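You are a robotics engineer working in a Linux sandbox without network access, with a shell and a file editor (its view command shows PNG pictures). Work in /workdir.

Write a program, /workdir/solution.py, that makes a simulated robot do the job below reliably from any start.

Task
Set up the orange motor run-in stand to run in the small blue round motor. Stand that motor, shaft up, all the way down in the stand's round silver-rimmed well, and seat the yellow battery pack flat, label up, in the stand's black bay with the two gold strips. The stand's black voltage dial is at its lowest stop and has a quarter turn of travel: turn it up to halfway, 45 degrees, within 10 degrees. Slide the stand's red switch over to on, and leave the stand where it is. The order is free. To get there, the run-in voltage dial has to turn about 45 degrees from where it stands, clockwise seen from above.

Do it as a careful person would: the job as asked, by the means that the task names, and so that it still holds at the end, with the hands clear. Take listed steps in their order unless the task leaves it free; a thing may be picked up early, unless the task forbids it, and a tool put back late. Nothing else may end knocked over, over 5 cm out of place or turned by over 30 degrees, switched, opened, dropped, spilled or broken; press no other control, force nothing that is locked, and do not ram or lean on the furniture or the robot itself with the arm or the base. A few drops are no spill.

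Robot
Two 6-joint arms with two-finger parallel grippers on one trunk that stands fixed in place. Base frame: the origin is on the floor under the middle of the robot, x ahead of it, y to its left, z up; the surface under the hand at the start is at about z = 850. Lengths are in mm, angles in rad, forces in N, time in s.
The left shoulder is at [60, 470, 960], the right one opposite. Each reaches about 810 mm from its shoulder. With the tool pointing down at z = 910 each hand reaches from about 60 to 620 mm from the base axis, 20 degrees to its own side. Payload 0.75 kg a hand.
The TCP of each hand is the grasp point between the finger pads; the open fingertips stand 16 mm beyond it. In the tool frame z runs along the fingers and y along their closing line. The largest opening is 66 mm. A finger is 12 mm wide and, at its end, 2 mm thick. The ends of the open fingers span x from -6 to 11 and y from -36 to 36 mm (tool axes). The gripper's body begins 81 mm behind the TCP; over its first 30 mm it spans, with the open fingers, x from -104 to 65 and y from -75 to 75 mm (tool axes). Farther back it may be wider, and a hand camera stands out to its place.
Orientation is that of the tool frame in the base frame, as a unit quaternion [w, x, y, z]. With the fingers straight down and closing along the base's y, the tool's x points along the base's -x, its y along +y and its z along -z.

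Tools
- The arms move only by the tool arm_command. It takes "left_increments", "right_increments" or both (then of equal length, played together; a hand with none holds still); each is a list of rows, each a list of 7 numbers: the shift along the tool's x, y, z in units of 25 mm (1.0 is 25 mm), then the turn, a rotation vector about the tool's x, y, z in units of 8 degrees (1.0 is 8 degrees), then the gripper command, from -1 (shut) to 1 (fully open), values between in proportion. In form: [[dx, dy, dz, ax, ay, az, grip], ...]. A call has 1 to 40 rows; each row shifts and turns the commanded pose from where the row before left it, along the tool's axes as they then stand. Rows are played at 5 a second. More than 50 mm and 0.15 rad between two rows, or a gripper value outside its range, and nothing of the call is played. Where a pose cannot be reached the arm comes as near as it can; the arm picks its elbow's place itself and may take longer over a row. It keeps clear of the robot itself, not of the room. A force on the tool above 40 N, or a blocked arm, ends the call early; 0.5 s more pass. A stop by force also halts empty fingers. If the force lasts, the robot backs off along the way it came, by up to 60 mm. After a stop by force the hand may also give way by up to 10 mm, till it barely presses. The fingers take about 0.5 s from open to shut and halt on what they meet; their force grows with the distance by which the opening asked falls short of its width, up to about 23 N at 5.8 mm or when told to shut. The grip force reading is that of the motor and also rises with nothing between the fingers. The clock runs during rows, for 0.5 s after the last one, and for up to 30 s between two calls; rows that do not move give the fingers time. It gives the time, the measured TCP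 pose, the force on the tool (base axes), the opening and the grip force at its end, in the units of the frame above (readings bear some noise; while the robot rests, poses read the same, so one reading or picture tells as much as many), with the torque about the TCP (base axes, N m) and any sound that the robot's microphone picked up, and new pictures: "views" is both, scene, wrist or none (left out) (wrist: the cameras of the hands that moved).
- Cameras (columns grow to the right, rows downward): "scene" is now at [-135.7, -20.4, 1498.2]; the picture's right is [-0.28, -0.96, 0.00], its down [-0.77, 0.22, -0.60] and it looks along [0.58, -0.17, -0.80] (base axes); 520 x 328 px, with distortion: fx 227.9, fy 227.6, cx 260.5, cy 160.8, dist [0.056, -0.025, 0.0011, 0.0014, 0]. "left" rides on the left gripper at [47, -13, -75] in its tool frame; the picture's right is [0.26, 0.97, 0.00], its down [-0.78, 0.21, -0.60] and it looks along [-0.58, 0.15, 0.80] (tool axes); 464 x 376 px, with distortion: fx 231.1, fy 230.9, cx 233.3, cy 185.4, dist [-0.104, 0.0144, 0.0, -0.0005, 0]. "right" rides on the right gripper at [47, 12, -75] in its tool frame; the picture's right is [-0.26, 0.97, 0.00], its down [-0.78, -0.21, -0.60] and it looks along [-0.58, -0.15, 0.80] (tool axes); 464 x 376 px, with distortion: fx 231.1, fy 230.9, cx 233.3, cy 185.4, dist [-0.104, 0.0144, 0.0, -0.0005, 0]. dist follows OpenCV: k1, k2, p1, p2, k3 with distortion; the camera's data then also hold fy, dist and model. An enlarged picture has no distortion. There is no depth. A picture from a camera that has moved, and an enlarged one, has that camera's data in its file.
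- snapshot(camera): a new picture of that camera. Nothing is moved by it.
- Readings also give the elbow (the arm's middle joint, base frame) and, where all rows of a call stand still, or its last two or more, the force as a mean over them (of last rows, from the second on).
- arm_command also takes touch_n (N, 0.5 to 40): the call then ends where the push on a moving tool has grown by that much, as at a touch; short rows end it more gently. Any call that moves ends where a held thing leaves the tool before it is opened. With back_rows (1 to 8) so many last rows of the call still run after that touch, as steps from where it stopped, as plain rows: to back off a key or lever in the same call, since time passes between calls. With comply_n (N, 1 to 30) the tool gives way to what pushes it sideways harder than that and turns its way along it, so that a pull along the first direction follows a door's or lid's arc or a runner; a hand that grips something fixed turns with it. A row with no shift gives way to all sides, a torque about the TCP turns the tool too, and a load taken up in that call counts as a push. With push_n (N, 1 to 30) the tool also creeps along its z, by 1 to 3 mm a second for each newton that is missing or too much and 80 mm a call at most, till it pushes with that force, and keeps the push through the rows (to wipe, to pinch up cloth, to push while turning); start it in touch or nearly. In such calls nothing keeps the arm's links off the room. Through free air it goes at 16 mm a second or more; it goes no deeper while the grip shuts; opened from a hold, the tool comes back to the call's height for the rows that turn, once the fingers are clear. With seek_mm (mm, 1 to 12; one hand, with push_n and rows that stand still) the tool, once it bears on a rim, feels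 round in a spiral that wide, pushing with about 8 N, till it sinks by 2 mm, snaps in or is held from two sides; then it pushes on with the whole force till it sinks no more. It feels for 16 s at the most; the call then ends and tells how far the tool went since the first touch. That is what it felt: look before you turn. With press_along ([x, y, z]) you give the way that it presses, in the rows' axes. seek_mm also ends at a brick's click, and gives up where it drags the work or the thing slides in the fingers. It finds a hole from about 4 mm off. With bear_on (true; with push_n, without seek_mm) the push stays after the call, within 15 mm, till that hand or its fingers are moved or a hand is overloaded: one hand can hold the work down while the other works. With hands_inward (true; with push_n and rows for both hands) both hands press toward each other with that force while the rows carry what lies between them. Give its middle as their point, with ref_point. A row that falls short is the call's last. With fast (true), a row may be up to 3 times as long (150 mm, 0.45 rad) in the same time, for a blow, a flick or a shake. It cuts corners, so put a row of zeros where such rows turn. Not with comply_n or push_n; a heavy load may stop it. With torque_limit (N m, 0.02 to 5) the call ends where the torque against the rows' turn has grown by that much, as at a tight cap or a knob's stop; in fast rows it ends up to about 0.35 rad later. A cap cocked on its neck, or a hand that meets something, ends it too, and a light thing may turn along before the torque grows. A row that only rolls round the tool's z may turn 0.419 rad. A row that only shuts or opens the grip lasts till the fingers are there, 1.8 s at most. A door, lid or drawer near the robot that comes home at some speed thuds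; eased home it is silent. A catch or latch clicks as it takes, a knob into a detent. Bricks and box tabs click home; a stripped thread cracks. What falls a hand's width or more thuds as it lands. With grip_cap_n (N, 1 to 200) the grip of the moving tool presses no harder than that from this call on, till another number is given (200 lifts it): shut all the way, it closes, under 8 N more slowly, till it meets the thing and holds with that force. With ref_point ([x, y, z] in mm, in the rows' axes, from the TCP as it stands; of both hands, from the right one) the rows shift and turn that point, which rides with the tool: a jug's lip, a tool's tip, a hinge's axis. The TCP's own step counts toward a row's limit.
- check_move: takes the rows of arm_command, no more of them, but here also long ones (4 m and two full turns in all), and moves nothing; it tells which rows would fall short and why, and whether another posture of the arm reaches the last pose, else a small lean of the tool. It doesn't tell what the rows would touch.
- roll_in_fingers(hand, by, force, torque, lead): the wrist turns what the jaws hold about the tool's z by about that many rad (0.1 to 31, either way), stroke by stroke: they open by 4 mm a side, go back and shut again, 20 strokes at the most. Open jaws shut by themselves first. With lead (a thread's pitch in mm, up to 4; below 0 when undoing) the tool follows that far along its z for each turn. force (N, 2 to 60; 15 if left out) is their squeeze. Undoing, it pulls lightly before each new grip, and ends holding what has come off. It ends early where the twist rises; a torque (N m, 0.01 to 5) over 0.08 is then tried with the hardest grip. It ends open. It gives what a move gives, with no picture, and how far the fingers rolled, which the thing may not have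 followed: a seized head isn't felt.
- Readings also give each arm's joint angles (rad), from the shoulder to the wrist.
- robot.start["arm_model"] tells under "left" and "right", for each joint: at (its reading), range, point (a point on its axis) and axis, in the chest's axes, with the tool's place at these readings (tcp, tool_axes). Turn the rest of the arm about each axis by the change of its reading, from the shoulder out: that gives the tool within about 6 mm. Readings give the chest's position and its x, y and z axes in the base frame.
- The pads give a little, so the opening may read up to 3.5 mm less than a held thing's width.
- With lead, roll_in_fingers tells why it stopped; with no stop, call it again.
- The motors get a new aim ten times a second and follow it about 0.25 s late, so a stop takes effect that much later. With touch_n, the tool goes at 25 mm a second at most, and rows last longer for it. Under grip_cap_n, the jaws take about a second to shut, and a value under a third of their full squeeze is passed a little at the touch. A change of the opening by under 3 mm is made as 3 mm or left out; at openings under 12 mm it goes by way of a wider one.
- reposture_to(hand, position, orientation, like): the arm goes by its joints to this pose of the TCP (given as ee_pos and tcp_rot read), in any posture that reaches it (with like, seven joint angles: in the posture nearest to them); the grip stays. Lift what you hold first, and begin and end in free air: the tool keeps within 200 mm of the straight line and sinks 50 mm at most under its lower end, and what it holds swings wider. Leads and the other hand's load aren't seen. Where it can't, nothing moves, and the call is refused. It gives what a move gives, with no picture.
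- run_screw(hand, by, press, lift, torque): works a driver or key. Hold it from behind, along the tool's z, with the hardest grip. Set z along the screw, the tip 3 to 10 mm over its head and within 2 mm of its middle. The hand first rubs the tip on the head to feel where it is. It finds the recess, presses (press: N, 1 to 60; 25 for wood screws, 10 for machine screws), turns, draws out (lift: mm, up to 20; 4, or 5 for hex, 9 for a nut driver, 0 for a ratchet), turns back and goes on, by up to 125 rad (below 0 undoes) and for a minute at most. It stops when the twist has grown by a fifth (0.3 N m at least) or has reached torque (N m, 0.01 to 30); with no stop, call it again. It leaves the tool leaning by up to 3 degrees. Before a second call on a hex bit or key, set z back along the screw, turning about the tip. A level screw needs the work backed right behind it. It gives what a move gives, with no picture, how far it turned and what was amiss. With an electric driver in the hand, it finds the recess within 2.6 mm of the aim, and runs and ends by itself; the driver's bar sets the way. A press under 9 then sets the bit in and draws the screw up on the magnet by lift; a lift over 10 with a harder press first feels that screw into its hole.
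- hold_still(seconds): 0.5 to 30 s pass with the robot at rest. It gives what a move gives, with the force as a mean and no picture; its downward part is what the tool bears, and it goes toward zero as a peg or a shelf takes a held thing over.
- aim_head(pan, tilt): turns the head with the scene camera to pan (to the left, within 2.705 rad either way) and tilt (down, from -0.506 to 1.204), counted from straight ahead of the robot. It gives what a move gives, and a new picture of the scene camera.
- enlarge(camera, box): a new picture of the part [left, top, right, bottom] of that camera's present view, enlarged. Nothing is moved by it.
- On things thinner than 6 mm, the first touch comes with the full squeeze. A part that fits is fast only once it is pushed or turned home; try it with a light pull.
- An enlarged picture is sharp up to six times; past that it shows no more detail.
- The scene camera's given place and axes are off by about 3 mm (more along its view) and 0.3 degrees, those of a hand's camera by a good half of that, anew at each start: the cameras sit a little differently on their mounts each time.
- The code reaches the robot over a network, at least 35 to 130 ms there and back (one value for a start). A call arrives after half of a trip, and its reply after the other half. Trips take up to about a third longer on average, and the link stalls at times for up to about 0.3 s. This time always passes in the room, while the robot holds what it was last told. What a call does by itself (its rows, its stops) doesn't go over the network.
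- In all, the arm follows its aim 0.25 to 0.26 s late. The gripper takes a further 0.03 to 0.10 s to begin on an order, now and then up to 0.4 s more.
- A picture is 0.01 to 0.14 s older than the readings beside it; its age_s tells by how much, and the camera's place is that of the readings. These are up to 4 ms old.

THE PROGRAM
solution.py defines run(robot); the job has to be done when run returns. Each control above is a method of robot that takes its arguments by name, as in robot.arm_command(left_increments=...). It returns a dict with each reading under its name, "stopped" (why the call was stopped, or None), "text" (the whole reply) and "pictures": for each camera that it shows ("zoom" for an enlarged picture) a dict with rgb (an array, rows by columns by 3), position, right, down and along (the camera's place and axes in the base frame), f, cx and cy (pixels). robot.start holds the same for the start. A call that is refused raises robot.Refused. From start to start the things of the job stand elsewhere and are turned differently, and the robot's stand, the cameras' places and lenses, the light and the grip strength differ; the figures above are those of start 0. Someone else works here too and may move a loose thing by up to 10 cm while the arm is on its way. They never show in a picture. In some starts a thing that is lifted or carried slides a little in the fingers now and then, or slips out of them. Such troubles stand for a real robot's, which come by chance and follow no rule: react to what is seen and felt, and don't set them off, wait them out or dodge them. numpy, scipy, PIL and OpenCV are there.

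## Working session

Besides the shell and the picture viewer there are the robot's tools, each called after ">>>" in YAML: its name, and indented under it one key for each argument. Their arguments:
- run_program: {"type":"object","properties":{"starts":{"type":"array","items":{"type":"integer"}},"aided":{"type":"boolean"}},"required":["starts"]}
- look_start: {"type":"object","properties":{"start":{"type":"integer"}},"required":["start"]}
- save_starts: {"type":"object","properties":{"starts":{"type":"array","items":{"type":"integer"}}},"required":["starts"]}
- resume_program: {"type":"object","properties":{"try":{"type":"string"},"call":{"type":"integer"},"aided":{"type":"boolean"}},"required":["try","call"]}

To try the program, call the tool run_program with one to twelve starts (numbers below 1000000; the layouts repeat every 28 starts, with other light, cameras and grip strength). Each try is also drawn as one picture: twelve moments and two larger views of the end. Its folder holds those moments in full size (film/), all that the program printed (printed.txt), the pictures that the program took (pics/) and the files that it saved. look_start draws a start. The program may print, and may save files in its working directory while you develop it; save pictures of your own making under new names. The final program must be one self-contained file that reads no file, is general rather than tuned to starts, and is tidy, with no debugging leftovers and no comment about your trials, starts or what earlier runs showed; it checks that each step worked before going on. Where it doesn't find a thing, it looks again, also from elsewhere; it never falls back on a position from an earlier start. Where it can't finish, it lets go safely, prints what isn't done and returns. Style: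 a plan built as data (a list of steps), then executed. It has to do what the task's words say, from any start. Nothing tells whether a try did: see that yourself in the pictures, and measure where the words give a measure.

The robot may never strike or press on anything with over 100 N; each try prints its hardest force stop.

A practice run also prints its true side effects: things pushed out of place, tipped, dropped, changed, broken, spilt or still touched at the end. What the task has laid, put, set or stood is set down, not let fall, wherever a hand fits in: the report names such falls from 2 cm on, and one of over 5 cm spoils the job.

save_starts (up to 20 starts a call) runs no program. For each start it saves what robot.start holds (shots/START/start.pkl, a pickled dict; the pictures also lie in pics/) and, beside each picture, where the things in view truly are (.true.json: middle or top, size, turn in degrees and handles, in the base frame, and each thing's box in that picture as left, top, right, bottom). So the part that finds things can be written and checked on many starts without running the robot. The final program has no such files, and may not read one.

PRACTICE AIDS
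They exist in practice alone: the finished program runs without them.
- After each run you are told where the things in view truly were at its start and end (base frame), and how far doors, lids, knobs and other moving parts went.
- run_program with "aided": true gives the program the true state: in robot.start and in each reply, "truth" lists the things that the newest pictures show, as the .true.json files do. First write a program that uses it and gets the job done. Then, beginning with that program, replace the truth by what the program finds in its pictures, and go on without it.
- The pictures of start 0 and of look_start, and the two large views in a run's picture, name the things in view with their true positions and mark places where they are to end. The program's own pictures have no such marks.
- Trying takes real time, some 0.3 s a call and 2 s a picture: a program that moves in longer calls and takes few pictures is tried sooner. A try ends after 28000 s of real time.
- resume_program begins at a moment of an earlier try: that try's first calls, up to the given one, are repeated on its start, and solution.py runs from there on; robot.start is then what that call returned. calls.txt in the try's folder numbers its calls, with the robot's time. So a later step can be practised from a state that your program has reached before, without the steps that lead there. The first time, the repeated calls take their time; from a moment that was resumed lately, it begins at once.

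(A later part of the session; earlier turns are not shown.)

View /workdir/v/sc0.png

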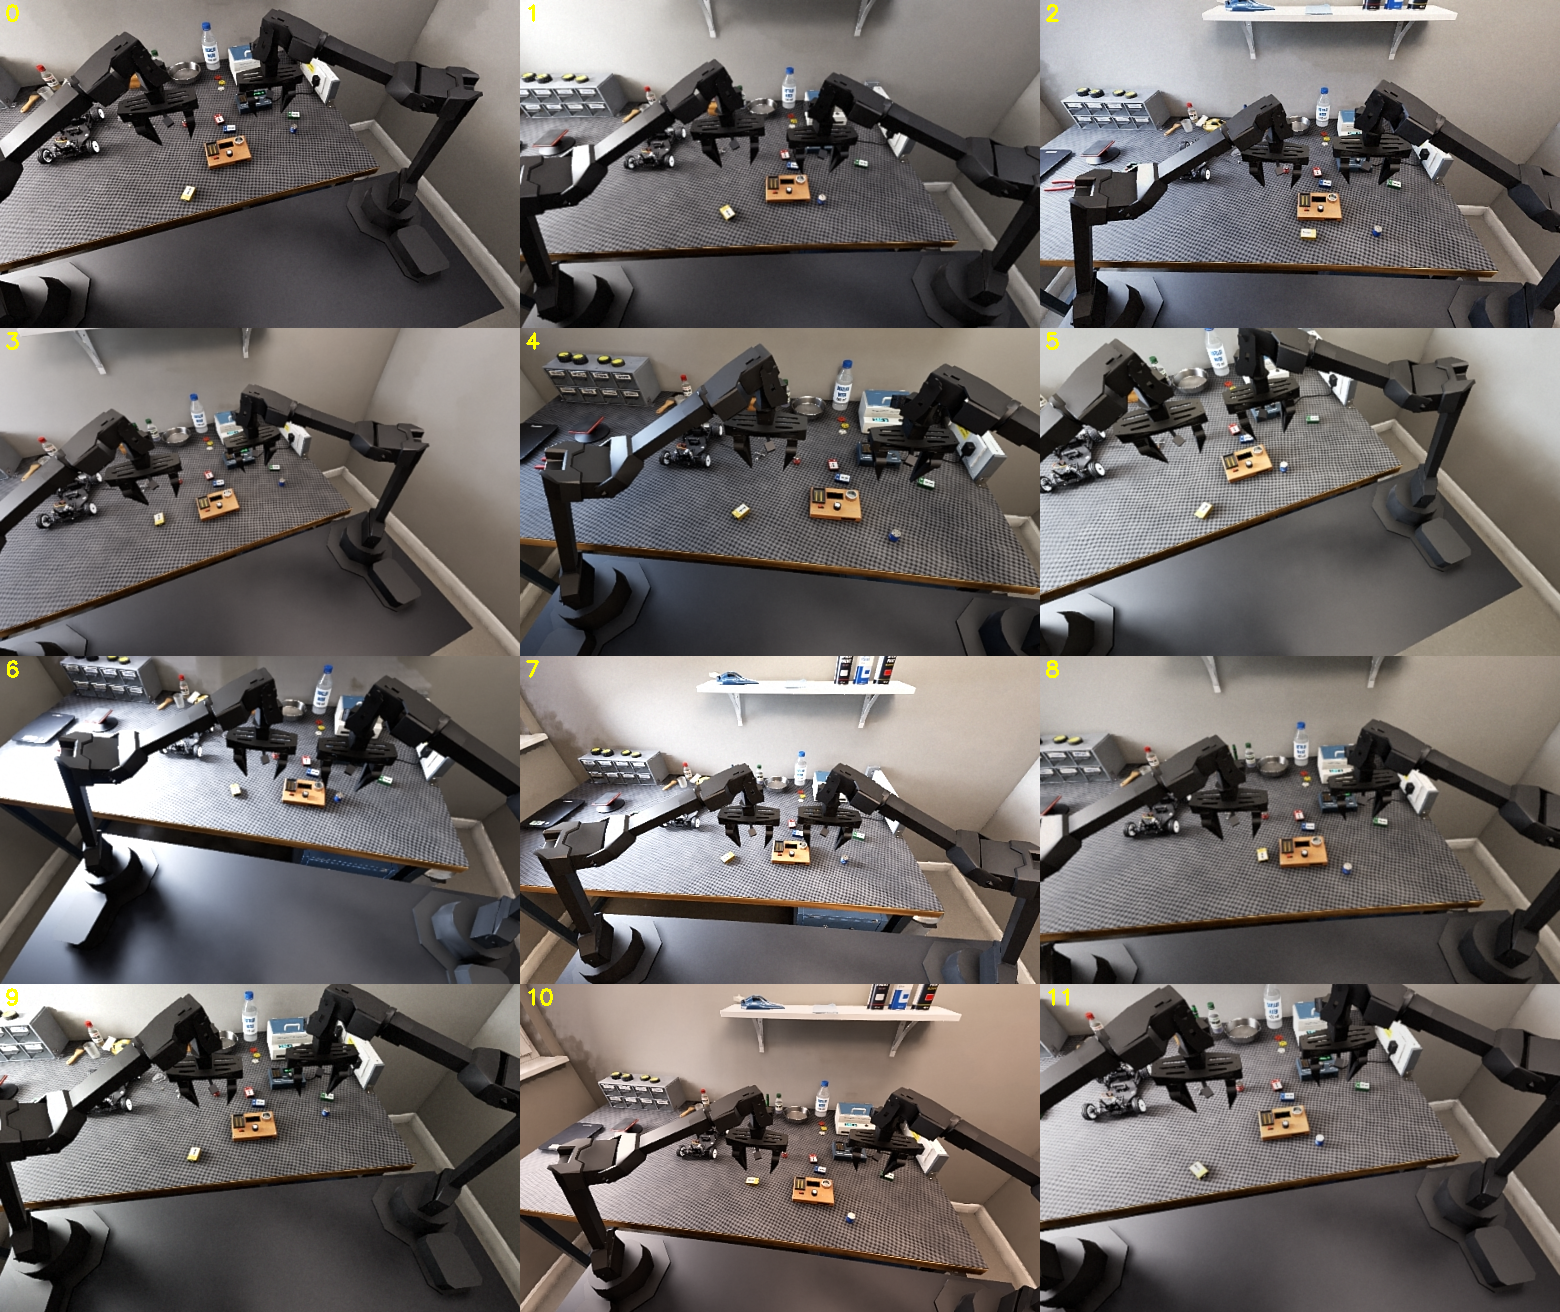

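```bash
cd /workdir; cat > tab.py <<'E'
import json,pickle,glob
for s in range(40):
    al=json.load(open(f'shots/{s}/pics/000_scene.true.json'))['things']
    st=pickle.load(open(f'shots/{s}/start.pkl','rb'))
    g=lambda n:[t for t in al if t['name']==n]
    m=g('brushed motor')[0];p=g('battery pack')[0];S=g('motor run-in stand')[0]
    P=st['pictures']
    print(s,'M',m['centre'],m['yaw'],m['tilt'],'P',p['centre'],p['yaw'],p['tilt'],'S',S['centre'],S['yaw'],'f',P['scene']['f'],P['left']['f'],P['right']['f'],P['left']['rgb'].shape)
E
python3 tab.py
```

```text
0 M [441.0, -320.0, 866.0] 177.0 0 P [268.0, 102.0, 858.0] 60.0 0 S [400.0, -50.0, 871.0] -90.0 f 227.9 231.1 231.1 (376, 464, 3)
1 M [345.0, -164.0, 866.0] -86.0 0 P [309.0, 150.0, 858.0] -53.0 0 S [400.0, -50.0, 871.0] -90.0 f 230.3 231.1 231.1 (376, 464, 3)
2 M [304.0, -233.0, 866.0] 101.0 0 P [291.0, -13.0, 858.0] 178.0 0 S [400.0, -50.0, 871.0] -90.0 f 227.4 231.1 231.1 (376, 464, 3)
3 M [415.0, -339.0, 866.0] 12.0 0 P [410.0, 169.0, 858.0] 94.0 0 S [400.0, -50.0, 871.0] -90.0 f 203.7 231.1 231.1 (376, 464, 3)
4 M [301.0, -261.0, 866.0] 135.0 0 P [342.0, 185.0, 858.0] 54.0 0 S [400.0, -100.0, 871.0] -90.0 f 262.7 231.1 231.1 (376, 464, 3)
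5 M [334.0, -161.0, 866.0] -71.0 0 P [273.0, 117.0, 858.0] 44.0 0 S [400.0, -50.0, 871.0] -90.0 f 232.6 231.1 231.1 (376, 464, 3)
6 M [446.0, -175.0, 866.0] 113.0 0 P [423.0, 202.0, 858.0] -62.0 0 S [450.0, -50.0, 871.0] -90.0 f 228.7 231.1 231.1 (376, 464, 3)
7 M [425.0, -212.0, 866.0] -143.0 0 P [409.0, 253.0, 858.0] -130.0 0 S [450.0, 0.0, 871.0] -90.0 f 208.0 231.1 231.1 (376, 464, 3)
8 M [319.0, -182.0, 866.0] -73.0 0 P [398.0, 83.0, 858.0] -80.0 0 S [400.0, -50.0, 871.0] -90.0 f 249.2 231.1 231.1 (376, 464, 3)
9 M [437.0, -321.0, 866.0] 178.0 0 P [304.0, 151.0, 858.0] 75.0 0 S [400.0, -50.0, 871.0] -90.0 f 234.0 231.1 231.1 (376, 464, 3)
10 M [300.0, -177.0, 866.0] -13.0 0 P [417.0, 191.0, 858.0] -180.0 0 S [400.0, -50.0, 871.0] -90.0 f 209.8 231.1 231.1 (376, 464, 3)
11 M [309.0, -148.0, 866.0] 158.0 0 P [271.0, 206.0, 858.0] 127.0 0 S [400.0, -50.0, 871.0] -90.0 f 257.5 231.1 231.1 (376, 464, 3)
12 M [336.0, -296.0, 866.0] -161.0 0 P [308.0, 145.0, 858.0] -139.0 0 S [400.0, -50.0, 871.0] -90.0 f 215.6 231.1 231.1 (376, 464, 3)
13 M [352.0, -293.0, 866.0] 80.0 0 P [479.0, 169.0, 858.0] -148.0 0 S [450.0, 0.0, 871.0] -90.0 f 212.0 231.1 231.1 (376, 464, 3)
14 M [276.0, -136.0, 866.0] 176.0 0 P [354.0, 55.0, 858.0] 35.0 0 S [450.0, 0.0, 871.0] -90.0 f 206.5 231.1 231.1 (376, 464, 3)
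15 M [258.0, -262.0, 866.0] -69.0 0 P [263.0, 34.0, 858.0] -40.0 0 S [400.0, -50.0, 871.0] -90.0 f 222.0 231.1 231.1 (376, 464, 3)
16 M [409.0, -233.0, 866.0] 138.0 0 P [265.0, 37.0, 858.0] -161.0 0 S [400.0, -50.0, 871.0] -90.0 f 238.4 231.1 231.1 (376, 464, 3)
17 M [407.0, -298.0, 866.0] 2.0 0 P [276.0, 189.0, 858.0] 159.0 0 S [400.0, -50.0, 871.0] -90.0 f 232.8 231.1 231.1 (376, 464, 3)
18 M [260.0, -275.0, 866.0] -46.0 0 P [356.0, 154.0, 858.0] -64.0 0 S [400.0, -50.0, 871.0] -90.0 f 257.8 231.1 231.1 (376, 464, 3)
19 M [365.0, -348.0, 866.0] -134.0 0 P [315.0, 97.0, 858.0] 66.0 0 S [400.0, -100.0, 871.0] -90.0 f 232.2 231.1 231.1 (376, 464, 3)
20 M [474.0, -296.0, 866.0] 17.0 0 P [459.0, 45.0, 858.0] 114.0 0 S [450.0, -100.0, 871.0] -90.0 f 224.8 231.1 231.1 (376, 464, 3)
21 M [410.0, -352.0, 866.0] -68.0 0 P [272.0, 101.0, 858.0] -152.0 0 S [450.0, -50.0, 871.0] -90.0 f 202.8 231.1 231.1 (376, 464, 3)
22 M [408.0, -274.0, 866.0] -160.0 0 P [411.0, 140.0, 858.0] 106.0 0 S [400.0, -50.0, 871.0] -90.0 f 231.5 231.1 231.1 (376, 464, 3)
23 M [344.0, -292.0, 866.0] -114.0 0 P [419.0, 211.0, 858.0] -63.0 0 S [400.0, -50.0, 871.0] -90.0 f 207.3 231.1 231.1 (376, 464, 3)
24 M [293.0, -158.0, 866.0] 170.0 0 P [441.0, 138.0, 858.0] -30.0 0 S [400.0, -50.0, 871.0] -90.0 f 226.0 231.1 231.1 (376, 464, 3)
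25 M [280.0, -304.0, 866.0] 60.0 0 P [354.0, 153.0, 858.0] -156.0 0 S [400.0, -50.0, 871.0] -90.0 f 226.7 231.1 231.1 (376, 464, 3)
26 M [473.0, -281.0, 866.0] 95.0 0 P [457.0, 22.0, 858.0] 159.0 0 S [450.0, -100.0, 871.0] -90.0 f 249.5 231.1 231.1 (376, 464, 3)
27 M [213.0, -236.0, 866.0] -167.0 0 P [278.0, -38.0, 858.0] -64.0 0 S [400.0, -100.0, 871.0] -90.0 f 271.7 231.1 231.1 (376, 464, 3)
28 M [441.0, -320.0, 866.0] 177.0 0 P [268.0, 102.0, 858.0] 60.0 0 S [400.0, -50.0, 871.0] -90.0 f 232.6 231.1 231.1 (376, 464, 3)
29 M [345.0, -164.0, 866.0] -86.0 0 P [309.0, 150.0, 858.0] -53.0 0 S [400.0, -50.0, 871.0] -90.0 f 226.4 231.1 231.1 (376, 464, 3)
30 M [304.0, -233.0, 866.0] 101.0 0 P [291.0, -13.0, 858.0] 178.0 0 S [400.0, -50.0, 871.0] -90.0 f 209.2 231.1 231.1 (376, 464, 3)
31 M [415.0, -339.0, 866.0] 12.0 0 P [410.0, 169.0, 858.0] 94.0 0 S [400.0, -50.0, 871.0] -90.0 f 218.2 231.1 231.1 (376, 464, 3)
32 M [301.0, -261.0, 866.0] 135.0 0 P [342.0, 185.0, 858.0] 54.0 0 S [400.0, -100.0, 871.0] -90.0 f 253.0 231.1 231.1 (376, 464, 3)
33 M [334.0, -161.0, 866.0] -71.0 0 P [273.0, 117.0, 858.0] 44.0 0 S [400.0, -50.0, 871.0] -90.0 f 230.0 231.1 231.1 (376, 464, 3)
34 M [446.0, -175.0, 866.0] 113.0 0 P [423.0, 202.0, 858.0] -62.0 0 S [450.0, -50.0, 871.0] -90.0 f 263.1 231.1 231.1 (376, 464, 3)
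35 M [425.0, -212.0, 866.0] -143.0 0 P [409.0, 253.0, 858.0] -130.0 0 S [450.0, 0.0, 871.0] -90.0 f 210.6 231.1 231.1 (376, 464, 3)
36 M [319.0, -182.0, 866.0] -73.0 0 P [398.0, 83.0, 858.0] -80.0 0 S [400.0, -50.0, 871.0] -90.0 f 222.0 231.1 231.1 (376, 464, 3)
37 M [437.0, -321.0, 866.0] 178.0 0 P [304.0, 151.0, 858.0] 75.0 0 S [400.0, -50.0, 871.0] -90.0 f 231.6 231.1 231.1 (376, 464, 3)
38 M [300.0, -177.0, 866.0] -13.0 0 P [417.0, 191.0, 858.0] -180.0 0 S [400.0, -50.0, 871.0] -90.0 f 234.8 231.1 231.1 (376, 464, 3)
39 M [309.0, -148.0, 866.0] 158.0 0 P [271.0, 206.0, 858.0] 127.0 0 S [400.0, -50.0, 871.0] -90.0 f 213.6 231.1 231.1 (376, 464, 3)
```

```bash
cd /workdir; cat > solution.py <<'E'
import numpy as np, pickle
from scipy.spatial.transform import Rotation as Rot
def R_of(q): return Rot.from_quat([q[1],q[2],q[3],q[0]]).as_matrix()
def down(yaw): return Rot.from_euler('z',yaw,degrees=True).as_matrix()@np.diag([-1.,1,-1])
def rows_to(p0,R0,p1,R1,grip,step=30,ang=0.12):
    rv=Rot.from_matrix(R0.T@R1).as_rotvec()
    n=int(max(1,np.ceil(np.linalg.norm(p1-p0)/step),np.ceil(np.linalg.norm(rv)/ang)))
    rows=[];R=R0
    for i in range(n):
        rows.append(list(R.T@(p1-p0)/n/25)+list(rv/n/np.radians(8))+[grip])
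        R=R@Rot.from_rotvec(rv/n).as_matrix()
    return rows
def run(robot):
    s=robot.start
    T=s['truth']
    g=lambda n:[t for t in T if t['name']==n][0]
    st={'r':s}
    log=[]
    def show(r,h):
        print(r['t'],r[h+'_ee_pos'],r[h+'_tcp_rot'],r[h+'_force'],r[h+'_gripper_width'],r['stopped'])
    def go(h,p,R,grip=1,views='wrist'):
        r=st['r']
        rows=rows_to(np.array(r[h+'_ee_pos']),R_of(r[h+'_tcp_rot']),np.array(p,float),R,grip)
        r=robot.arm_command(**{h+'_increments':rows},views=views)
        print('goal',p); show(r,h); st['r']=r; log.append(r); return r
    r=robot.arm_command(right_increments=[[0,0,0,0,0,0,1]]*2); print(r['text']); print(r.keys())
    for i in range(2):
        r=robot.arm_command(right_increments=[[0,0,0,0,0,0,1]]*2); show(r,'right')
    st['r']=r
    go('left',[270,200,1050],down(0))
    r=go('right',[370,-60,980],down(0)); print(r['text'])
    z=robot.enlarge(camera='right',box=[0,0,464,376]); print(z['text'], {k:(v if k!='rgb' else v.shape) for k,v in z['pictures']['zoom'].items()})
    z=robot.enlarge(camera='right',box=[116,0,348,188]); print(z['text'], {k:(v if k!='rgb' else v.shape) for k,v in z['pictures']['zoom'].items()})
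    go('right',[400,-50,940],down(0))
    go('right',[400,-50,940],down(0),grip=-1)
    go('right',[400,-50,940],down(0),grip=-0.3)
    go('right',[400,-50,980],down(0))
    m=g('brushed motor')['centre']
    go('right',[m[0],m[1],940],down(0))
    z=robot.enlarge(camera='right',box=[160,60,320,220])
    p=g('battery pack')['centre']
    go('left',[p[0],p[1],930],down(0))
    z=robot.enlarge(camera='left',box=[140,60,320,240])
    z=robot.enlarge(camera='scene',box=[190,125,270,180])
    print(z['text'], {k:(v if k!='rgb' else v.shape) for k,v in z['pictures']['zoom'].items()})
E
```

```text
(no output)
```

>>> run_program:
  starts: [0]
  aided: true

```text
start 0: the program ran to its end; ended at 16 s after 16 calls; force stops 0; side effects: none; picture: runs/004_start0/film.png
truly, at the start (base frame, mm): brushed motor middle [441.0, -320.0, 866.0], turned 177.0 degrees; run-in stand motor well top [420.0, -98.0, 876.0], turned -90.0 degrees; battery pack middle [268.0, 102.0, 858.0], turned 60.0 degrees; run-in stand pack bay top [414.0, 0.0, 878.0], turned -90.0 degrees; run-in voltage dial middle [374.0, -54.0, 884.0], turned to 0.0 degrees (shut 0.0, open 90.0); run-in stand switch middle [372.0, -3.0, 880.0], slid to 0.0 (shut 0.0, open 8.0); motor run-in stand middle [400.0, -50.0, 871.0], turned -90.0 degrees; battery pack middle [515.0, -80.0, 858.0], turned -10.0 degrees; battery pack middle [520.0, -350.0, 858.0], turned -20.0 degrees; charger mode dial middle [620.0, -220.0, 894.0], turned to 0.0 degrees (shut 0.0, open 90.0); battery pack middle [580.0, -50.0, 858.0], turned -82.0 degrees; charger start key middle [622.0, -258.0, 888.0], slid to -0.0 (shut 0.0, open 2.0); brushed motor middle [590.0, 80.0, 866.0], turned -90.0 degrees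; pack charger middle [640.0, -210.0, 873.0], turned -90.0 degrees; cross wrench middle [615.0, 221.0, 854.0], turned -104.0 degrees
truly, at the end (base frame, mm): brushed motor middle [441.0, -320.0, 866.0], turned 177.0 degrees; run-in stand motor well top [420.0, -98.0, 876.0], turned -90.0 degrees; battery pack middle [268.0, 102.0, 858.0], turned 60.0 degrees; run-in stand pack bay top [414.0, 0.0, 878.0], turned -90.0 degrees; run-in voltage dial middle [374.0, -54.0, 884.0], turned to 0.0 degrees (shut 0.0, open 90.0); run-in stand switch middle [372.0, -3.0, 880.0], slid to 0.0 (shut 0.0, open 8.0); motor shaft middle [441.0, -320.0, 887.0], turned to 0.0 degrees (shut 0.0, open 360.0); battery pack middle [520.0, -350.0, 858.0], turned -20.0 degrees; charger start key middle [622.0, -258.0, 888.0], slid to -0.0 (shut 0.0, open 2.0); charger mode dial middle [620.0, -220.0, 894.0], turned to 0.0 degrees (shut 0.0, open 90.0); motor run-in stand middle [400.0, -50.0, 871.0], turned -90.0 degrees; pack charger cord middle [651.0, -394.0, 857.0]; pack charger middle [640.0, -210.0, 873.0], turned -90.0 degrees; battery pack middle [515.0, -80.0, 858.0], turned -10.0 degrees; pack charger plug middle [640.0, -500.0, 918.0], turned 180.0 degrees; battery pack middle [580.0, -50.0, 858.0], turned -82.0 degrees
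truly, parts that move: run-in voltage dial turns from 0 (shut) to 90 (open) degrees: 0 at the start, 0 to 0 on the way, 0 at the end; run-in stand switch slides from 0 (shut) to 8 (open) mm: 0 at the start, 0 to 0 on the way, 0 at the end; charger mode dial turns from 0 (shut) to 90 (open) degrees: 0 at the start, 0 to 0 on the way, 0 at the end; charger start key slides from 0 (shut) to 2 (open) mm: -0 at the start, -0 to -0 on the way, -0 at the end; front suspension arm turns from -2 (shut) to 11 (open) degrees: -0.1 at the start, -0.1 to -0.1 on the way, -0.1 at the end; motor shaft turns from 0 (shut) to 360 (open) degrees: 0 at the start, 0 to 0 on the way, 0 at the end; bath start key slides from 0 (shut) to 2 (open) mm: -0 at the start, -0 to -0 on the way, -0 at the end
4.5 [270.9, 196.8, 1047.4] [-0.004, 0.0, 1.0, 0.004] [8.5, -12.9, 5.3] 66.0 None
goal [370, -60, 980]
6.3 [369.9, -62.4, 983.7] [0.0, 0.0, 1.0, 0.0] [-10.7, -16.4, -4.5] 66.0 None
t: 6.3
left_ee_pos: [270.5, 197.7, 1046.6]
left_tcp_rot: [-0.004, -0.001, 1.0, 0.004]
left_force: [8.5, -12.1, 4.1]
left_torque: [0.23, 0.24, 0.05]
left_gripper_width: 66.0
left_grip_force: 0.0
left_joint angles: [0.911, -0.042, 0.0, 1.665, 0.002, 1.531, 0.913]
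left_elbow: [88.9, 433.1, 1262.1]
right_ee_pos: [369.9, -62.4, 983.7]
right_tcp_rot: [0.0, 0.0, 1.0, 0.0]
right_force: [-10.7, -16.4, -4.5]
right_torque: [-0.35, 0.18, 0.02]
right_gripper_width: 66.0
right_grip_force: 0.0
right_joint angles: [0.922, 0.571, 0.0, 0.99, 0.0, 1.583, 0.92]
right_elbow: [188.1, -300.9, 1179.9]
right joints allow a turn about the tool's z of: [2.094, -3.84]
chest position: [0.0, 0.1, 960.2]
chest axes: [[1.0, 0.0, 0.0], [0.0, 1.0, 0.0], [0.0, 0.0, 1.0]]
head pan, tilt: [-0.279, 0.923]
0.83 times; it has an f, cx and cy of its own {'position': array([ 323.7,  -49.3, 1059.4]), 'right': array([ 0.2572,  0.9663, -0.0013]), 'down': array([ 0.7753, -0.2056,  0.5972]), 'along': array([ 0.5768, -0.1546, -0.8021]), 'f': 192.3, 'cx': 232.6, 'cy': 187.1, 'age_s': 0.04, 'rgb': (380, 464, 3)}
1.81 times; it has an f, cx and cy of its own {'position': array([ 323.6,  -49.2, 1059.3]), 'right': array([ 2.574e-01,  9.663e-01, -8.000e-04]), 'down': array([ 0.775 , -0.2059,  0.5975]), 'along': array([ 0.5772, -0.1545, -0.8019]), 'f': 417.4, 'cx': 234.2, 'cy': 373.2, 'age_s': 0.03, 'rgb': (380, 464, 3)}
goal [400, -50, 940]
7.6 [398.1, -48.0, 938.9] [0.0, 0.001, 1.0, 0.0] [-14.9, -17.4, -2.6] 66.0 None
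goal [400, -50, 940]
8.9 [399.9, -47.9, 938.9] [0.001, 0.001, 1.0, 0.001] [-8.9, -8.3, -0.9] 0.0 None
goal [400, -50, 940]
10.3 [401.4, -49.3, 938.8] [0.001, -0.004, 1.0, 0.001] [-1.4, 0.6, 2.4] 23.1 None
goal [400, -50, 980]
11.4 [400.7, -50.6, 981.0] [0.002, 0.0, 1.0, 0.0] [-15.5, -20.4, -6.7] 66.0 None
goal [441.0, -320.0, 940]
14.0 [438.9, -319.2, 929.6] [-0.016, 0.003, 1.0, -0.004] [16.2, 7.4, -0.9] 66.0 None
goal [268.0, 102.0, 930]
15.9 [268.5, 106.7, 939.2] [0.004, 0.001, 1.0, -0.004] [-6.8, 13.5, -1.7] 66.0 None
5.95 times; it has an f, cx and cy of its own {'position': array([-135.7,  -20.4, 1498.2]), 'right': array([-0.2753, -0.9614,  0.    ]), 'down': array([-0.7672,  0.2197, -0.6026]), 'along': array([ 0.5794, -0.1659, -0.798 ]), 'f': 1355.9, 'cx': 440.5, 'cy': 212.9, 'age_s': 0.04, 'rgb': (327, 520, 3)}
```

```bash
cd /workdir; ls runs/004_start0 runs/004_start0/pics; cat runs/004_start0/printed.txt | head -40; cat runs/004_start0/calls.txt | cut -c1-200
```

```text
runs/004_start0:
calls.txt
film
film.png
pics
printed.txt
solution.py

runs/004_start0/pics:
000_left.json
000_left.png
000_right.json
000_right.png
000_scene.json
000_scene.png
004_left.json
004_left.png
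005_right.json
005_right.png
007_zoom.json
007_zoom.png
008_zoom.json
008_zoom.png
009_right.json
009_right.png
010_right.json
010_right.png
011_right.json
011_right.png
012_right.json
012_right.png
014_right.json
014_right.png
015_zoom.json
015_zoom.png
016_left.json
016_left.png
017_zoom.json
017_zoom.png
018_zoom.json
018_zoom.png
t: 1.0
left_ee_pos: [280.8, 73.2, 1106.7]
left_tcp_rot: [-0.003, 0.001, 1.0, 0.005]
left_force: [3.1, -4.9, 5.3]
left_mean force: [2.38, -4.24, 4.19]
left_torque: [0.36, 0.14, 0.01]
left_gripper_width: 66.0
left_grip_force: 0.1
left_joint angles: [1.063, 0.4, 0.0, 0.855, 0.0, 1.899, 1.061]
left_elbow: [143.2, 320.0, 1213.0]
right_ee_pos: [311.1, -170.1, 1107.8]
right_tcp_rot: [-0.003, 0.0, 1.0, -0.004]
right_force: [-1.3, -0.1, -0.8]
right_mean force: [-0.33, -0.45, -0.19]
right_torque: [0.02, 0.03, 0.01]
right_gripper_width: 66.0
right_grip_force: 0.2
right_joint angles: [0.874, 0.134, 0.0, 1.241, 0.0, 1.777, 0.873]
right_elbow: [124.0, -393.9, 1249.0]
right joints allow a turn about the tool's z of: [2.094, -3.84]
chest position: [0.0, 0.1, 960.2]
chest axes: [[1.0, 0.0, 0.0], [0.0, 1.0, 0.0], [0.0, 0.0, 1.0]]
head pan, tilt: [-0.279, 0.923]
dict_keys(['stopped', 'text', 't', 'left_ee_pos', 'left_tcp_rot', 'left_force', 'left_mean force', 'left_torque', 'left_gripper_width', 'left_grip_force', 'left_joint angles', 'left_elbow', 'right_ee_pos', 'right_tcp_rot', 'right_force', 'right_mean force', 'right_torque', 'right_gripper_width', 'right_grip_force', 'right_joint angles', 'right_elbow', "right joints allow a turn about the tool's z of", 'chest position', 'chest axes', 'head pan, tilt', 'truth', 'pictures'])
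2.0 [311.1, -170.1, 1107.8] [-0.003, 0.0, 1.0, -0.004] [-0.7, 0.4, -0.4] 66.0 None
3.0 [311.1, -170.1, 1107.8] [-0.003, 0.0, 1.0, -0.004] [-0.9, 0.1, 0.7] 66.0 None
goal [270, 200, 1050]
4.5 [270.9, 196.8, 1047.4] [-0.004, 0.0, 1.0, 0.004] [8.5, -12.9, 5.3] 66.0 None
goal [370, -60, 980]
6.3 [369.9, -62.4, 983.7] [0.0, 0.0, 1.0, 0.0] [-10.7, -16.4, -4.5] 66.0 None
t: 6.3
left_ee_pos: [270.5, 197.7, 1046.6]
left_tcp_rot: [-0.004, -0.001, 1.0, 0.004]
left_force: [8.5, -12.1, 4.1]
left_torque: [0.23, 0.24, 0.05]
left_gripper_width: 66.0
left_grip_force: 0.0
left_joint angles: [0.911, -0.042, 0.0, 1.665, 0.002, 1.531, 0.913]
left_elbow: [88.9, 433.1, 1262.1]
right_ee_pos: [369.9, -62.4, 983.7]
1 1.0 s arm_command
2 2.0 s arm_command
3 3.0 s arm_command
4 4.5 s arm_command
5 6.3 s arm_command
6 6.4 s enlarge
7 6.5 s enlarge
8 7.6 s arm_command
9 8.9 s arm_command
10 10.3 s arm_command
11 11.4 s arm_command
12 14.0 s arm_command
13 14.1 s enlarge
14 15.9 s arm_command
15 16.0 s enlarge
16 16.1 s enlarge
```

View /workdir/runs/004_start0/film.png

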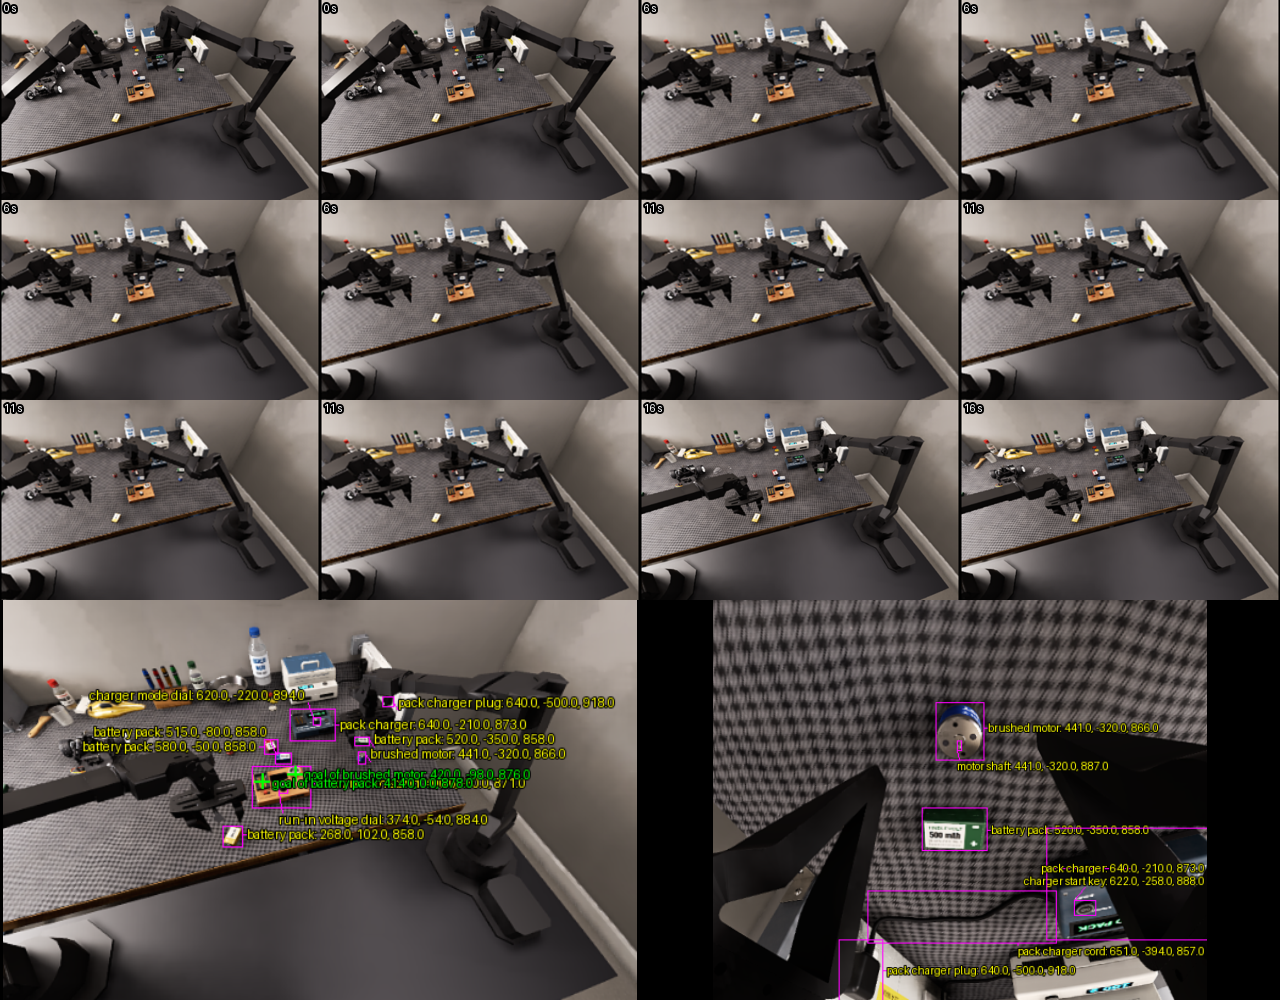

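```bash
cd /workdir; cat > mont.py <<'E'
import sys,cv2,numpy as np,os
def mont(files,out,cols=3,sc=1.0):
    ims=[]
    for f in files:
        im=cv2.imread(f) if isinstance(f,str) else f
        if sc!=1: im=cv2.resize(im,None,fx=sc,fy=sc,interpolation=cv2.INTER_CUBIC if sc>1 else cv2.INTER_AREA)
        if isinstance(f,str): cv2.putText(im,os.path.basename(f)[:-4],(3,12),0,0.45,(0,255,255),1)
        ims.append(im)
    H=max(i.shape[0] for i in ims);W=max(i.shape[1] for i in ims)
    rows=(len(ims)+cols-1)//cols
    M=np.zeros((rows*H,cols*W,3),np.uint8)
    for k,i in enumerate(ims): M[k//cols*H:k//cols*H+i.shape[0],k%cols*W:k%cols*W+i.shape[1]]=i
    cv2.imwrite(out,M)
if __name__=='__main__':
    mont(sys.argv[4:],sys.argv[1],int(sys.argv[2]),float(sys.argv[3]))
E
cd runs/004_start0/pics; python3 ../../../mont.py ../../../v/a.png 3 1.2 005_right.png 008_zoom.png 009_right.png 010_right.png 011_right.png 015_zoom.png 016_left.png 017_zoom.png 018_zoom.png
```

```text
(no output)
```

View /workdir/v/a.png

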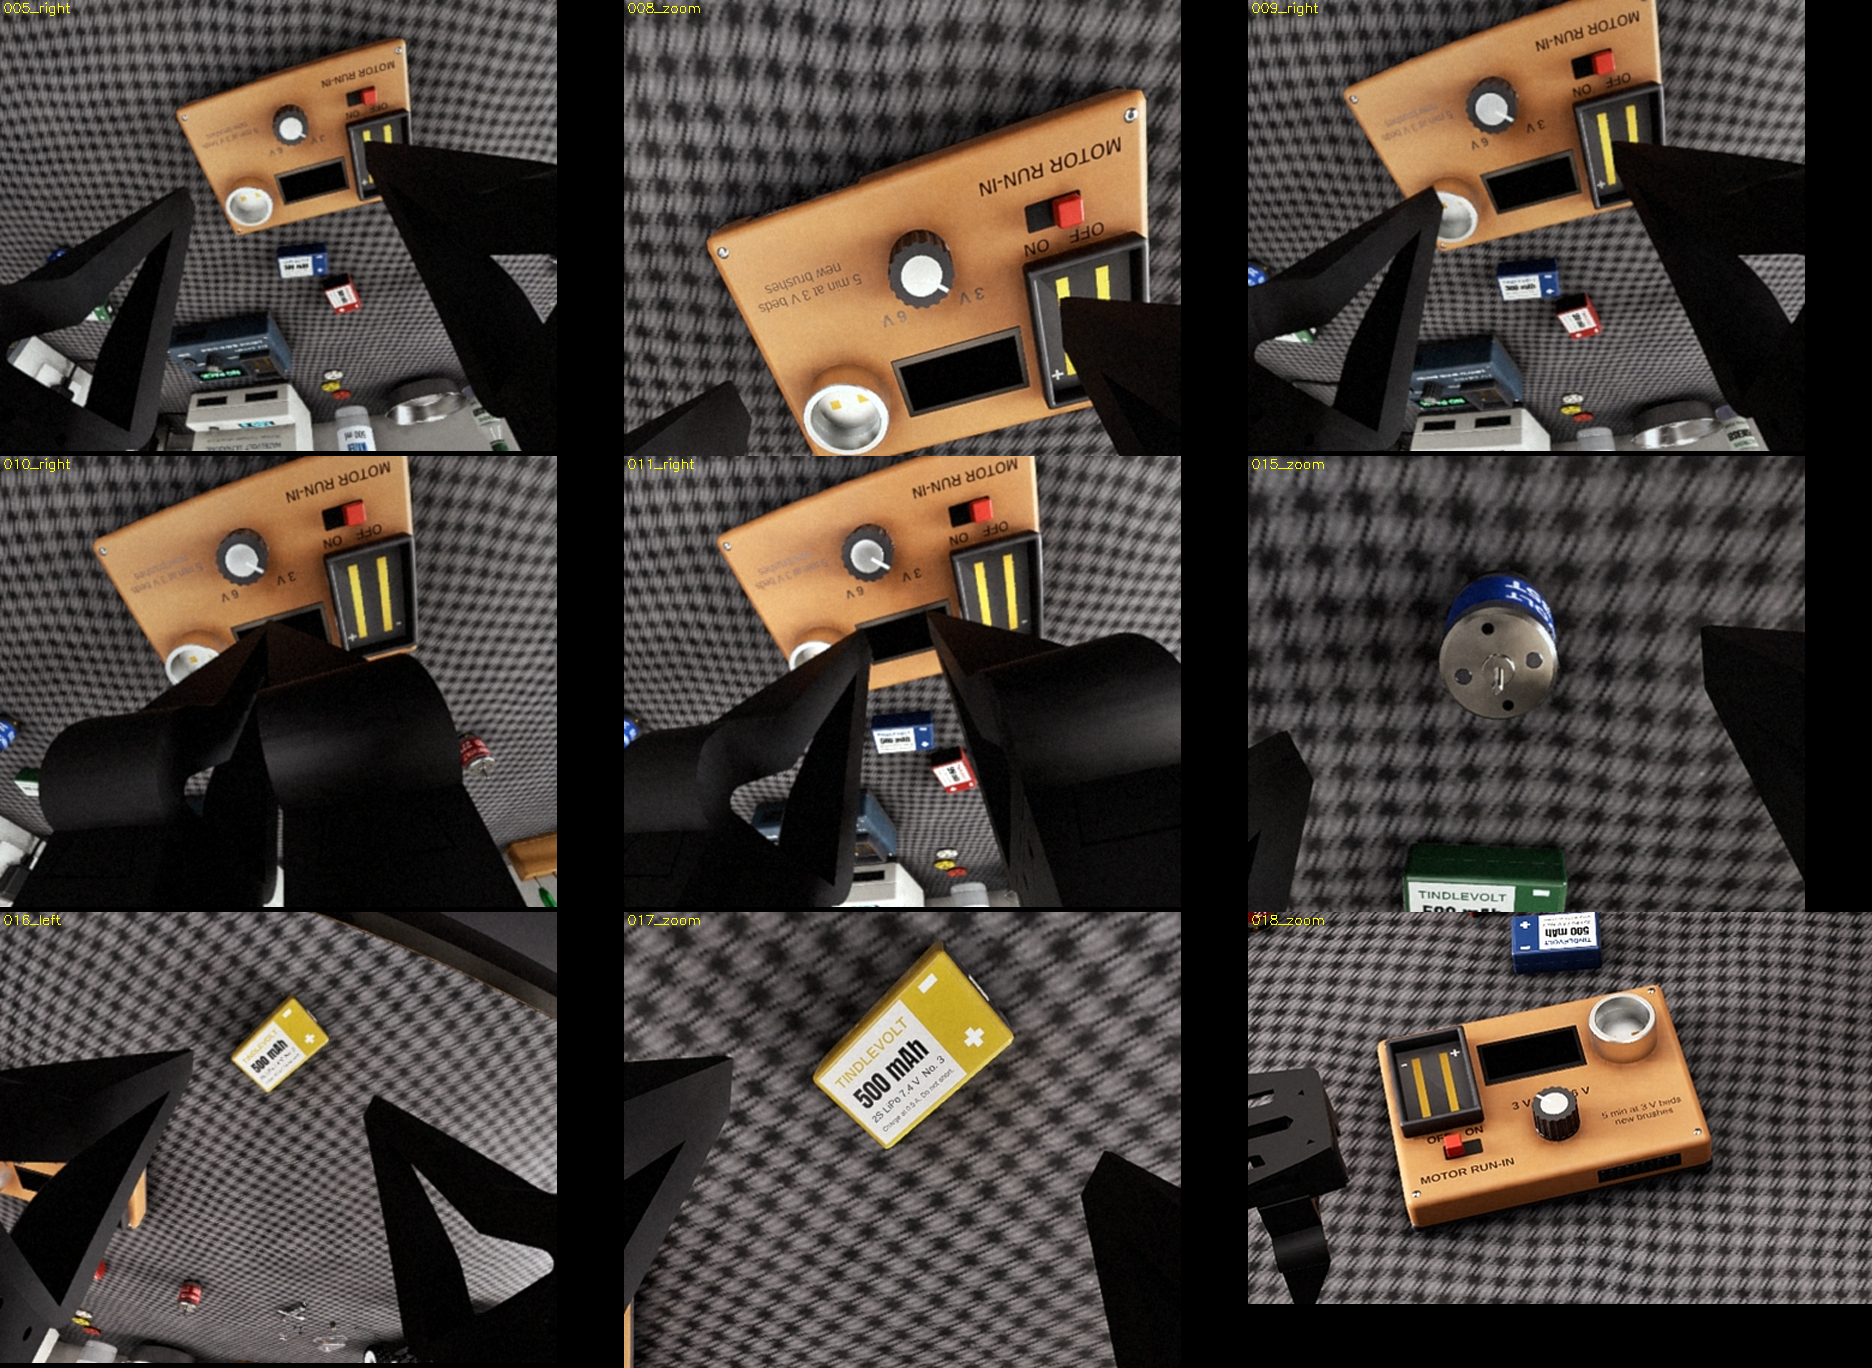

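```bash
cd /workdir; cat > solution.py <<'E'
import numpy as np, pickle
from scipy.spatial.transform import Rotation as Rot
def R_of(q): return Rot.from_quat([q[1],q[2],q[3],q[0]]).as_matrix()
def down(yaw,lean=0): return Rot.from_euler('z',yaw,degrees=True).as_matrix()@Rot.from_euler('y',-lean,degrees=True).as_matrix()@np.diag([-1.,1,-1])
def rows_to(p0,R0,p1,R1,grip,step=30,ang=0.12):
    rv=Rot.from_matrix(R0.T@R1).as_rotvec()
    n=int(max(1,np.ceil(np.linalg.norm(p1-p0)/step),np.ceil(np.linalg.norm(rv)/ang)))
    rows=[];R=R0
    for i in range(n):
        rows.append(list(R.T@(p1-p0)/n/25)+list(rv/n/np.radians(8))+[grip])
        R=R@Rot.from_rotvec(rv/n).as_matrix()
    return rows
def run(robot):
    s=robot.start
    st={'r':s}
    log=[]
    def show(tag,r,h):
        print(tag,r['t'],r[h+'_ee_pos'],r[h+'_tcp_rot'],r[h+'_force'],r[h+'_gripper_width'],r['stopped'])
    def go(h,p,R,grip=1,views='wrist'):
        r=st['r']
        rows=rows_to(np.array(r[h+'_ee_pos']),R_of(r[h+'_tcp_rot']),np.array(p,float),R,grip)
        r=robot.arm_command(**{h+'_increments':rows},views=views)
        show(('goal',p),r,h); st['r']=r; log.append((h,r)); return r
    def step(h,d,n=1,views='wrist',extra=0):
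        R=R_of(st['r'][h+'_tcp_rot'])
        r=robot.arm_command(**{h+'_increments':[list(R.T@np.array(d)/25)+[0,0,0,1]]*n+[[0]*6+[1]]*extra},views=views)
        show(('step',d,n),r,h); st['r']=r; log.append((h,r))
    def zoom(h,box):
        z=robot.enlarge(camera=h,box=box); r=dict(st['r']); r['pictures']=z['pictures']; log.append((h,r))
    go('left',[250,300,1050],down(0),views='none')
    go('right',[420,-60,960],down(0))
    for i in range(3): step('right',[0,0,0],views='none')
    for i in range(7): step('right',[1,0,0])
    for i in range(9): step('right',[-1,0,0])
    for i in range(6): step('right',[0,1,0])
    for i in range(6): step('right',[0,0,-1])
    for i in range(6): step('right',[0,0,1])
    step('right',[0,0,0],n=10)
    for p,yaw,lean in [([430,-50,960],0,0),([430,-20,960],45,0),([400,-20,950],90,0),([370,-50,950],180-30,10),([400,-90,950],-60,0),([420,-50,950],45,25),([420,-98,930],45,20),([414,0,930],0,25),([414,0,930],90,25)]:
        go('right',p,down(yaw,lean))
        zoom('right',[100,0,364,216])
    go('right',[400,-50,1000],down(0),views='none')
    go('right',[250,-300,1050],down(0),views='none')
    for p,yaw,lean in [([400,-20,960],0,15),([400,-30,960],-45,20),([414,0,930],0,25),([414,0,930],-90,25)]:
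        go('left',p,down(yaw,lean))
        zoom('left',[100,0,364,216])
    go('left',[250,300,1050],down(0),views='none')
    for b in ([190,125,270,180],):
        zoom('scene',b)
    pickle.dump(log,open('log.pkl','wb'))
E
```

```text
(no output)
```

>>> run_program:
  starts: [0]

```text
start 0: the program ran to its end; ended at 81 s after 70 calls; force stops 0; side effects: none; picture: runs/005_start0/film.png
truly, at the start (base frame, mm): brushed motor middle [441.0, -320.0, 866.0], turned 177.0 degrees; run-in stand motor well top [420.0, -98.0, 876.0], turned -90.0 degrees; battery pack middle [268.0, 102.0, 858.0], turned 60.0 degrees; run-in stand pack bay top [414.0, 0.0, 878.0], turned -90.0 degrees; run-in voltage dial middle [374.0, -54.0, 884.0], turned to 0.0 degrees (shut 0.0, open 90.0); run-in stand switch middle [372.0, -3.0, 880.0], slid to 0.0 (shut 0.0, open 8.0); motor run-in stand middle [400.0, -50.0, 871.0], turned -90.0 degrees; battery pack middle [515.0, -80.0, 858.0], turned -10.0 degrees; battery pack middle [520.0, -350.0, 858.0], turned -20.0 degrees; charger mode dial middle [620.0, -220.0, 894.0], turned to 0.0 degrees (shut 0.0, open 90.0); battery pack middle [580.0, -50.0, 858.0], turned -82.0 degrees; charger start key middle [622.0, -258.0, 888.0], slid to -0.0 (shut 0.0, open 2.0); brushed motor middle [590.0, 80.0, 866.0], turned -90.0 degrees; pack charger middle [640.0, -210.0, 873.0], turned -90.0 degrees; cross wrench middle [615.0, 221.0, 854.0], turned -104.0 degrees
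truly, at the end (base frame, mm): brushed motor middle [441.0, -320.0, 866.0], turned 177.0 degrees; run-in stand motor well top [420.0, -98.0, 876.0], turned -90.0 degrees; battery pack middle [268.0, 102.0, 858.0], turned 60.0 degrees; run-in stand pack bay top [414.0, 0.0, 878.0], turned -90.0 degrees; run-in voltage dial middle [374.0, -54.0, 884.0], turned to 0.0 degrees (shut 0.0, open 90.0); run-in stand switch middle [372.0, -3.0, 880.0], slid to 0.0 (shut 0.0, open 8.0); battery pack middle [520.0, -350.0, 858.0], turned -20.0 degrees; motor run-in stand middle [400.0, -50.0, 871.0], turned -90.0 degrees; ribbed front wheel middle [540.0, 400.0, 877.0], turned 0.0 degrees; battery pack middle [515.0, -80.0, 858.0], turned -10.0 degrees; charger start key middle [622.0, -258.0, 888.0], slid to -0.0 (shut 0.0, open 2.0); charger mode dial middle [620.0, -220.0, 894.0], turned to 0.0 degrees (shut 0.0, open 90.0); cross wrench middle [615.0, 221.0, 854.0], turned -104.0 degrees; pack charger middle [640.0, -210.0, 873.0], turned -90.0 degrees; brushed motor middle [590.0, 80.0, 866.0], turned -90.0 degrees
truly, parts that move: run-in voltage dial turns from 0 (shut) to 90 (open) degrees: 0 at the start, 0 to 0 on the way, 0 at the end; run-in stand switch slides from 0 (shut) to 8 (open) mm: 0 at the start, 0 to 0 on the way, 0 at the end; charger mode dial turns from 0 (shut) to 90 (open) degrees: 0 at the start, 0 to 0 on the way, 0 at the end; charger start key slides from 0 (shut) to 2 (open) mm: -0 at the start, -0 to -0 on the way, -0 at the end; front suspension arm turns from -2 (shut) to 11 (open) degrees: -0.1 at the start, -0.1 to -0.1 on the way, -0.1 at the end; front suspension arm turns from -2 (shut) to 11 (open) degrees: -0.1 at the start, -0.1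 to -0.1 on the way, -0.1 at the end; motor shaft turns from 0 (shut) to 360 (open) degrees: 0 at the start, 0 to 0 on the way, 0 at the end; front suspension arm turns from -2 (shut) to 11 (open) degrees: -0.1 at the start, -0.1 to -0.1 on the way, -0.1 at the end
9.1, -53.8, 953.8] [-0.001, -0.001, 1.0, 0.0] [4.2, 5.7, 4.0] 66.0 None
('step', [0, 0, 1], 1) 30.9 [419.1, -53.8, 953.7] [-0.001, -0.001, 1.0, 0.0] [-3.3, -3.2, -1.1] 66.0 None
('step', [0, 0, 1], 1) 31.7 [418.9, -54.0, 953.7] [-0.002, -0.001, 1.0, -0.001] [-6.3, -7.6, -3.4] 66.0 None
('step', [0, 0, 1], 1) 32.5 [418.9, -53.9, 956.0] [-0.002, -0.001, 1.0, 0.0] [-13.9, -17.1, -7.2] 66.0 None
('step', [0, 0, 1], 1) 33.3 [418.8, -53.9, 957.7] [-0.002, -0.001, 1.0, 0.0] [-13.9, -17.2, -6.5] 66.0 None
('step', [0, 0, 1], 1) 34.1 [418.7, -53.9, 957.8] [-0.002, -0.001, 1.0, -0.001] [-6.3, -8.2, -3.7] 66.0 None
('step', [0, 0, 0], 10) 36.7 [418.7, -53.9, 957.9] [-0.002, -0.001, 1.0, -0.001] [-5.0, -6.8, -2.2] 66.0 None
('goal', [430, -50, 960]) 37.5 [428.4, -48.8, 965.4] [0.001, 0.0, 1.0, 0.003] [-19.3, -20.7, -6.2] 66.0 None
('goal', [430, -20, 960]) 39.2 [429.6, -33.4, 961.3] [0.002, -0.246, 0.969, 0.0] [-4.8, -7.0, 1.0] 66.0 None
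('goal', [400, -20, 950]) 41.7 [401.1, -20.6, 927.4] [-0.021, -0.706, 0.708, -0.002] [20.3, 26.8, 2.7] 66.0 None
('goal', [370, -50, 950]) 44.3 [368.2, -49.0, 949.8] [-0.024, 0.963, -0.256, -0.082] [17.4, 20.9, 1.2] 66.0 None
('goal', [400, -90, 950]) 47.4 [383.2, -70.3, 962.5] [-0.021, 0.924, 0.378, -0.043] [-7.9, -9.9, -6.0] 66.0 None
('goal', [420, -50, 950]) 53.3 [418.2, -50.6, 945.2] [0.196, -0.379, 0.901, 0.08] [-3.7, -5.1, -6.4] 66.0 None
('goal', [420, -98, 930]) 54.6 [420.9, -92.9, 926.5] [0.159, -0.375, 0.911, 0.067] [12.7, 15.4, -2.8] 66.0 None
('goal', [414, 0, 930]) 56.7 [413.4, -4.9, 947.3] [0.224, -0.002, 0.974, 0.011] [-10.5, -19.6, -3.3] 66.0 None
('goal', [414, 0, 930]) 60.2 [413.0, 1.5, 930.4] [0.153, -0.689, 0.692, 0.149] [-14.3, -14.9, -1.8] 66.0 None
('goal', [400, -50, 1000]) 63.9 [399.5, -48.6, 1000.9] [0.0, -0.004, 1.0, 0.003] [-18.1, -21.0, -8.7] 66.0 None
('goal', [250, -300, 1050]) 66.5 [252.9, -297.7, 1044.5] [-0.004, 0.004, 1.0, 0.002] [7.8, 9.1, 3.6] 66.0 None
('goal', [400, -20, 960]) 69.7 [400.4, -18.3, 960.3] [0.128, -0.001, 0.992, -0.002] [-14.1, 24.4, -7.0] 66.0 None
('goal', [400, -30, 960]) 71.8 [398.0, -30.8, 937.7] [0.146, 0.381, 0.911, -0.052] [15.8, -27.9, 2.1] 66.0 None
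('goal', [414, 0, 930]) 73.9 [416.1, 0.3, 939.1] [0.218, 0.003, 0.976, -0.01] [-5.2, 11.9, -6.1] 66.0 None
('goal', [414, 0, 930]) 77.4 [411.6, -0.1, 942.9] [0.165, 0.688, 0.691, -0.151] [-16.2, 15.4, -3.6] 66.0 None
('goal', [250, 300, 1050]) 80.9 [255.1, 297.0, 1045.9] [-0.004, 0.005, 1.0, -0.001] [7.8, -8.3, 4.1] 66.0 None
```

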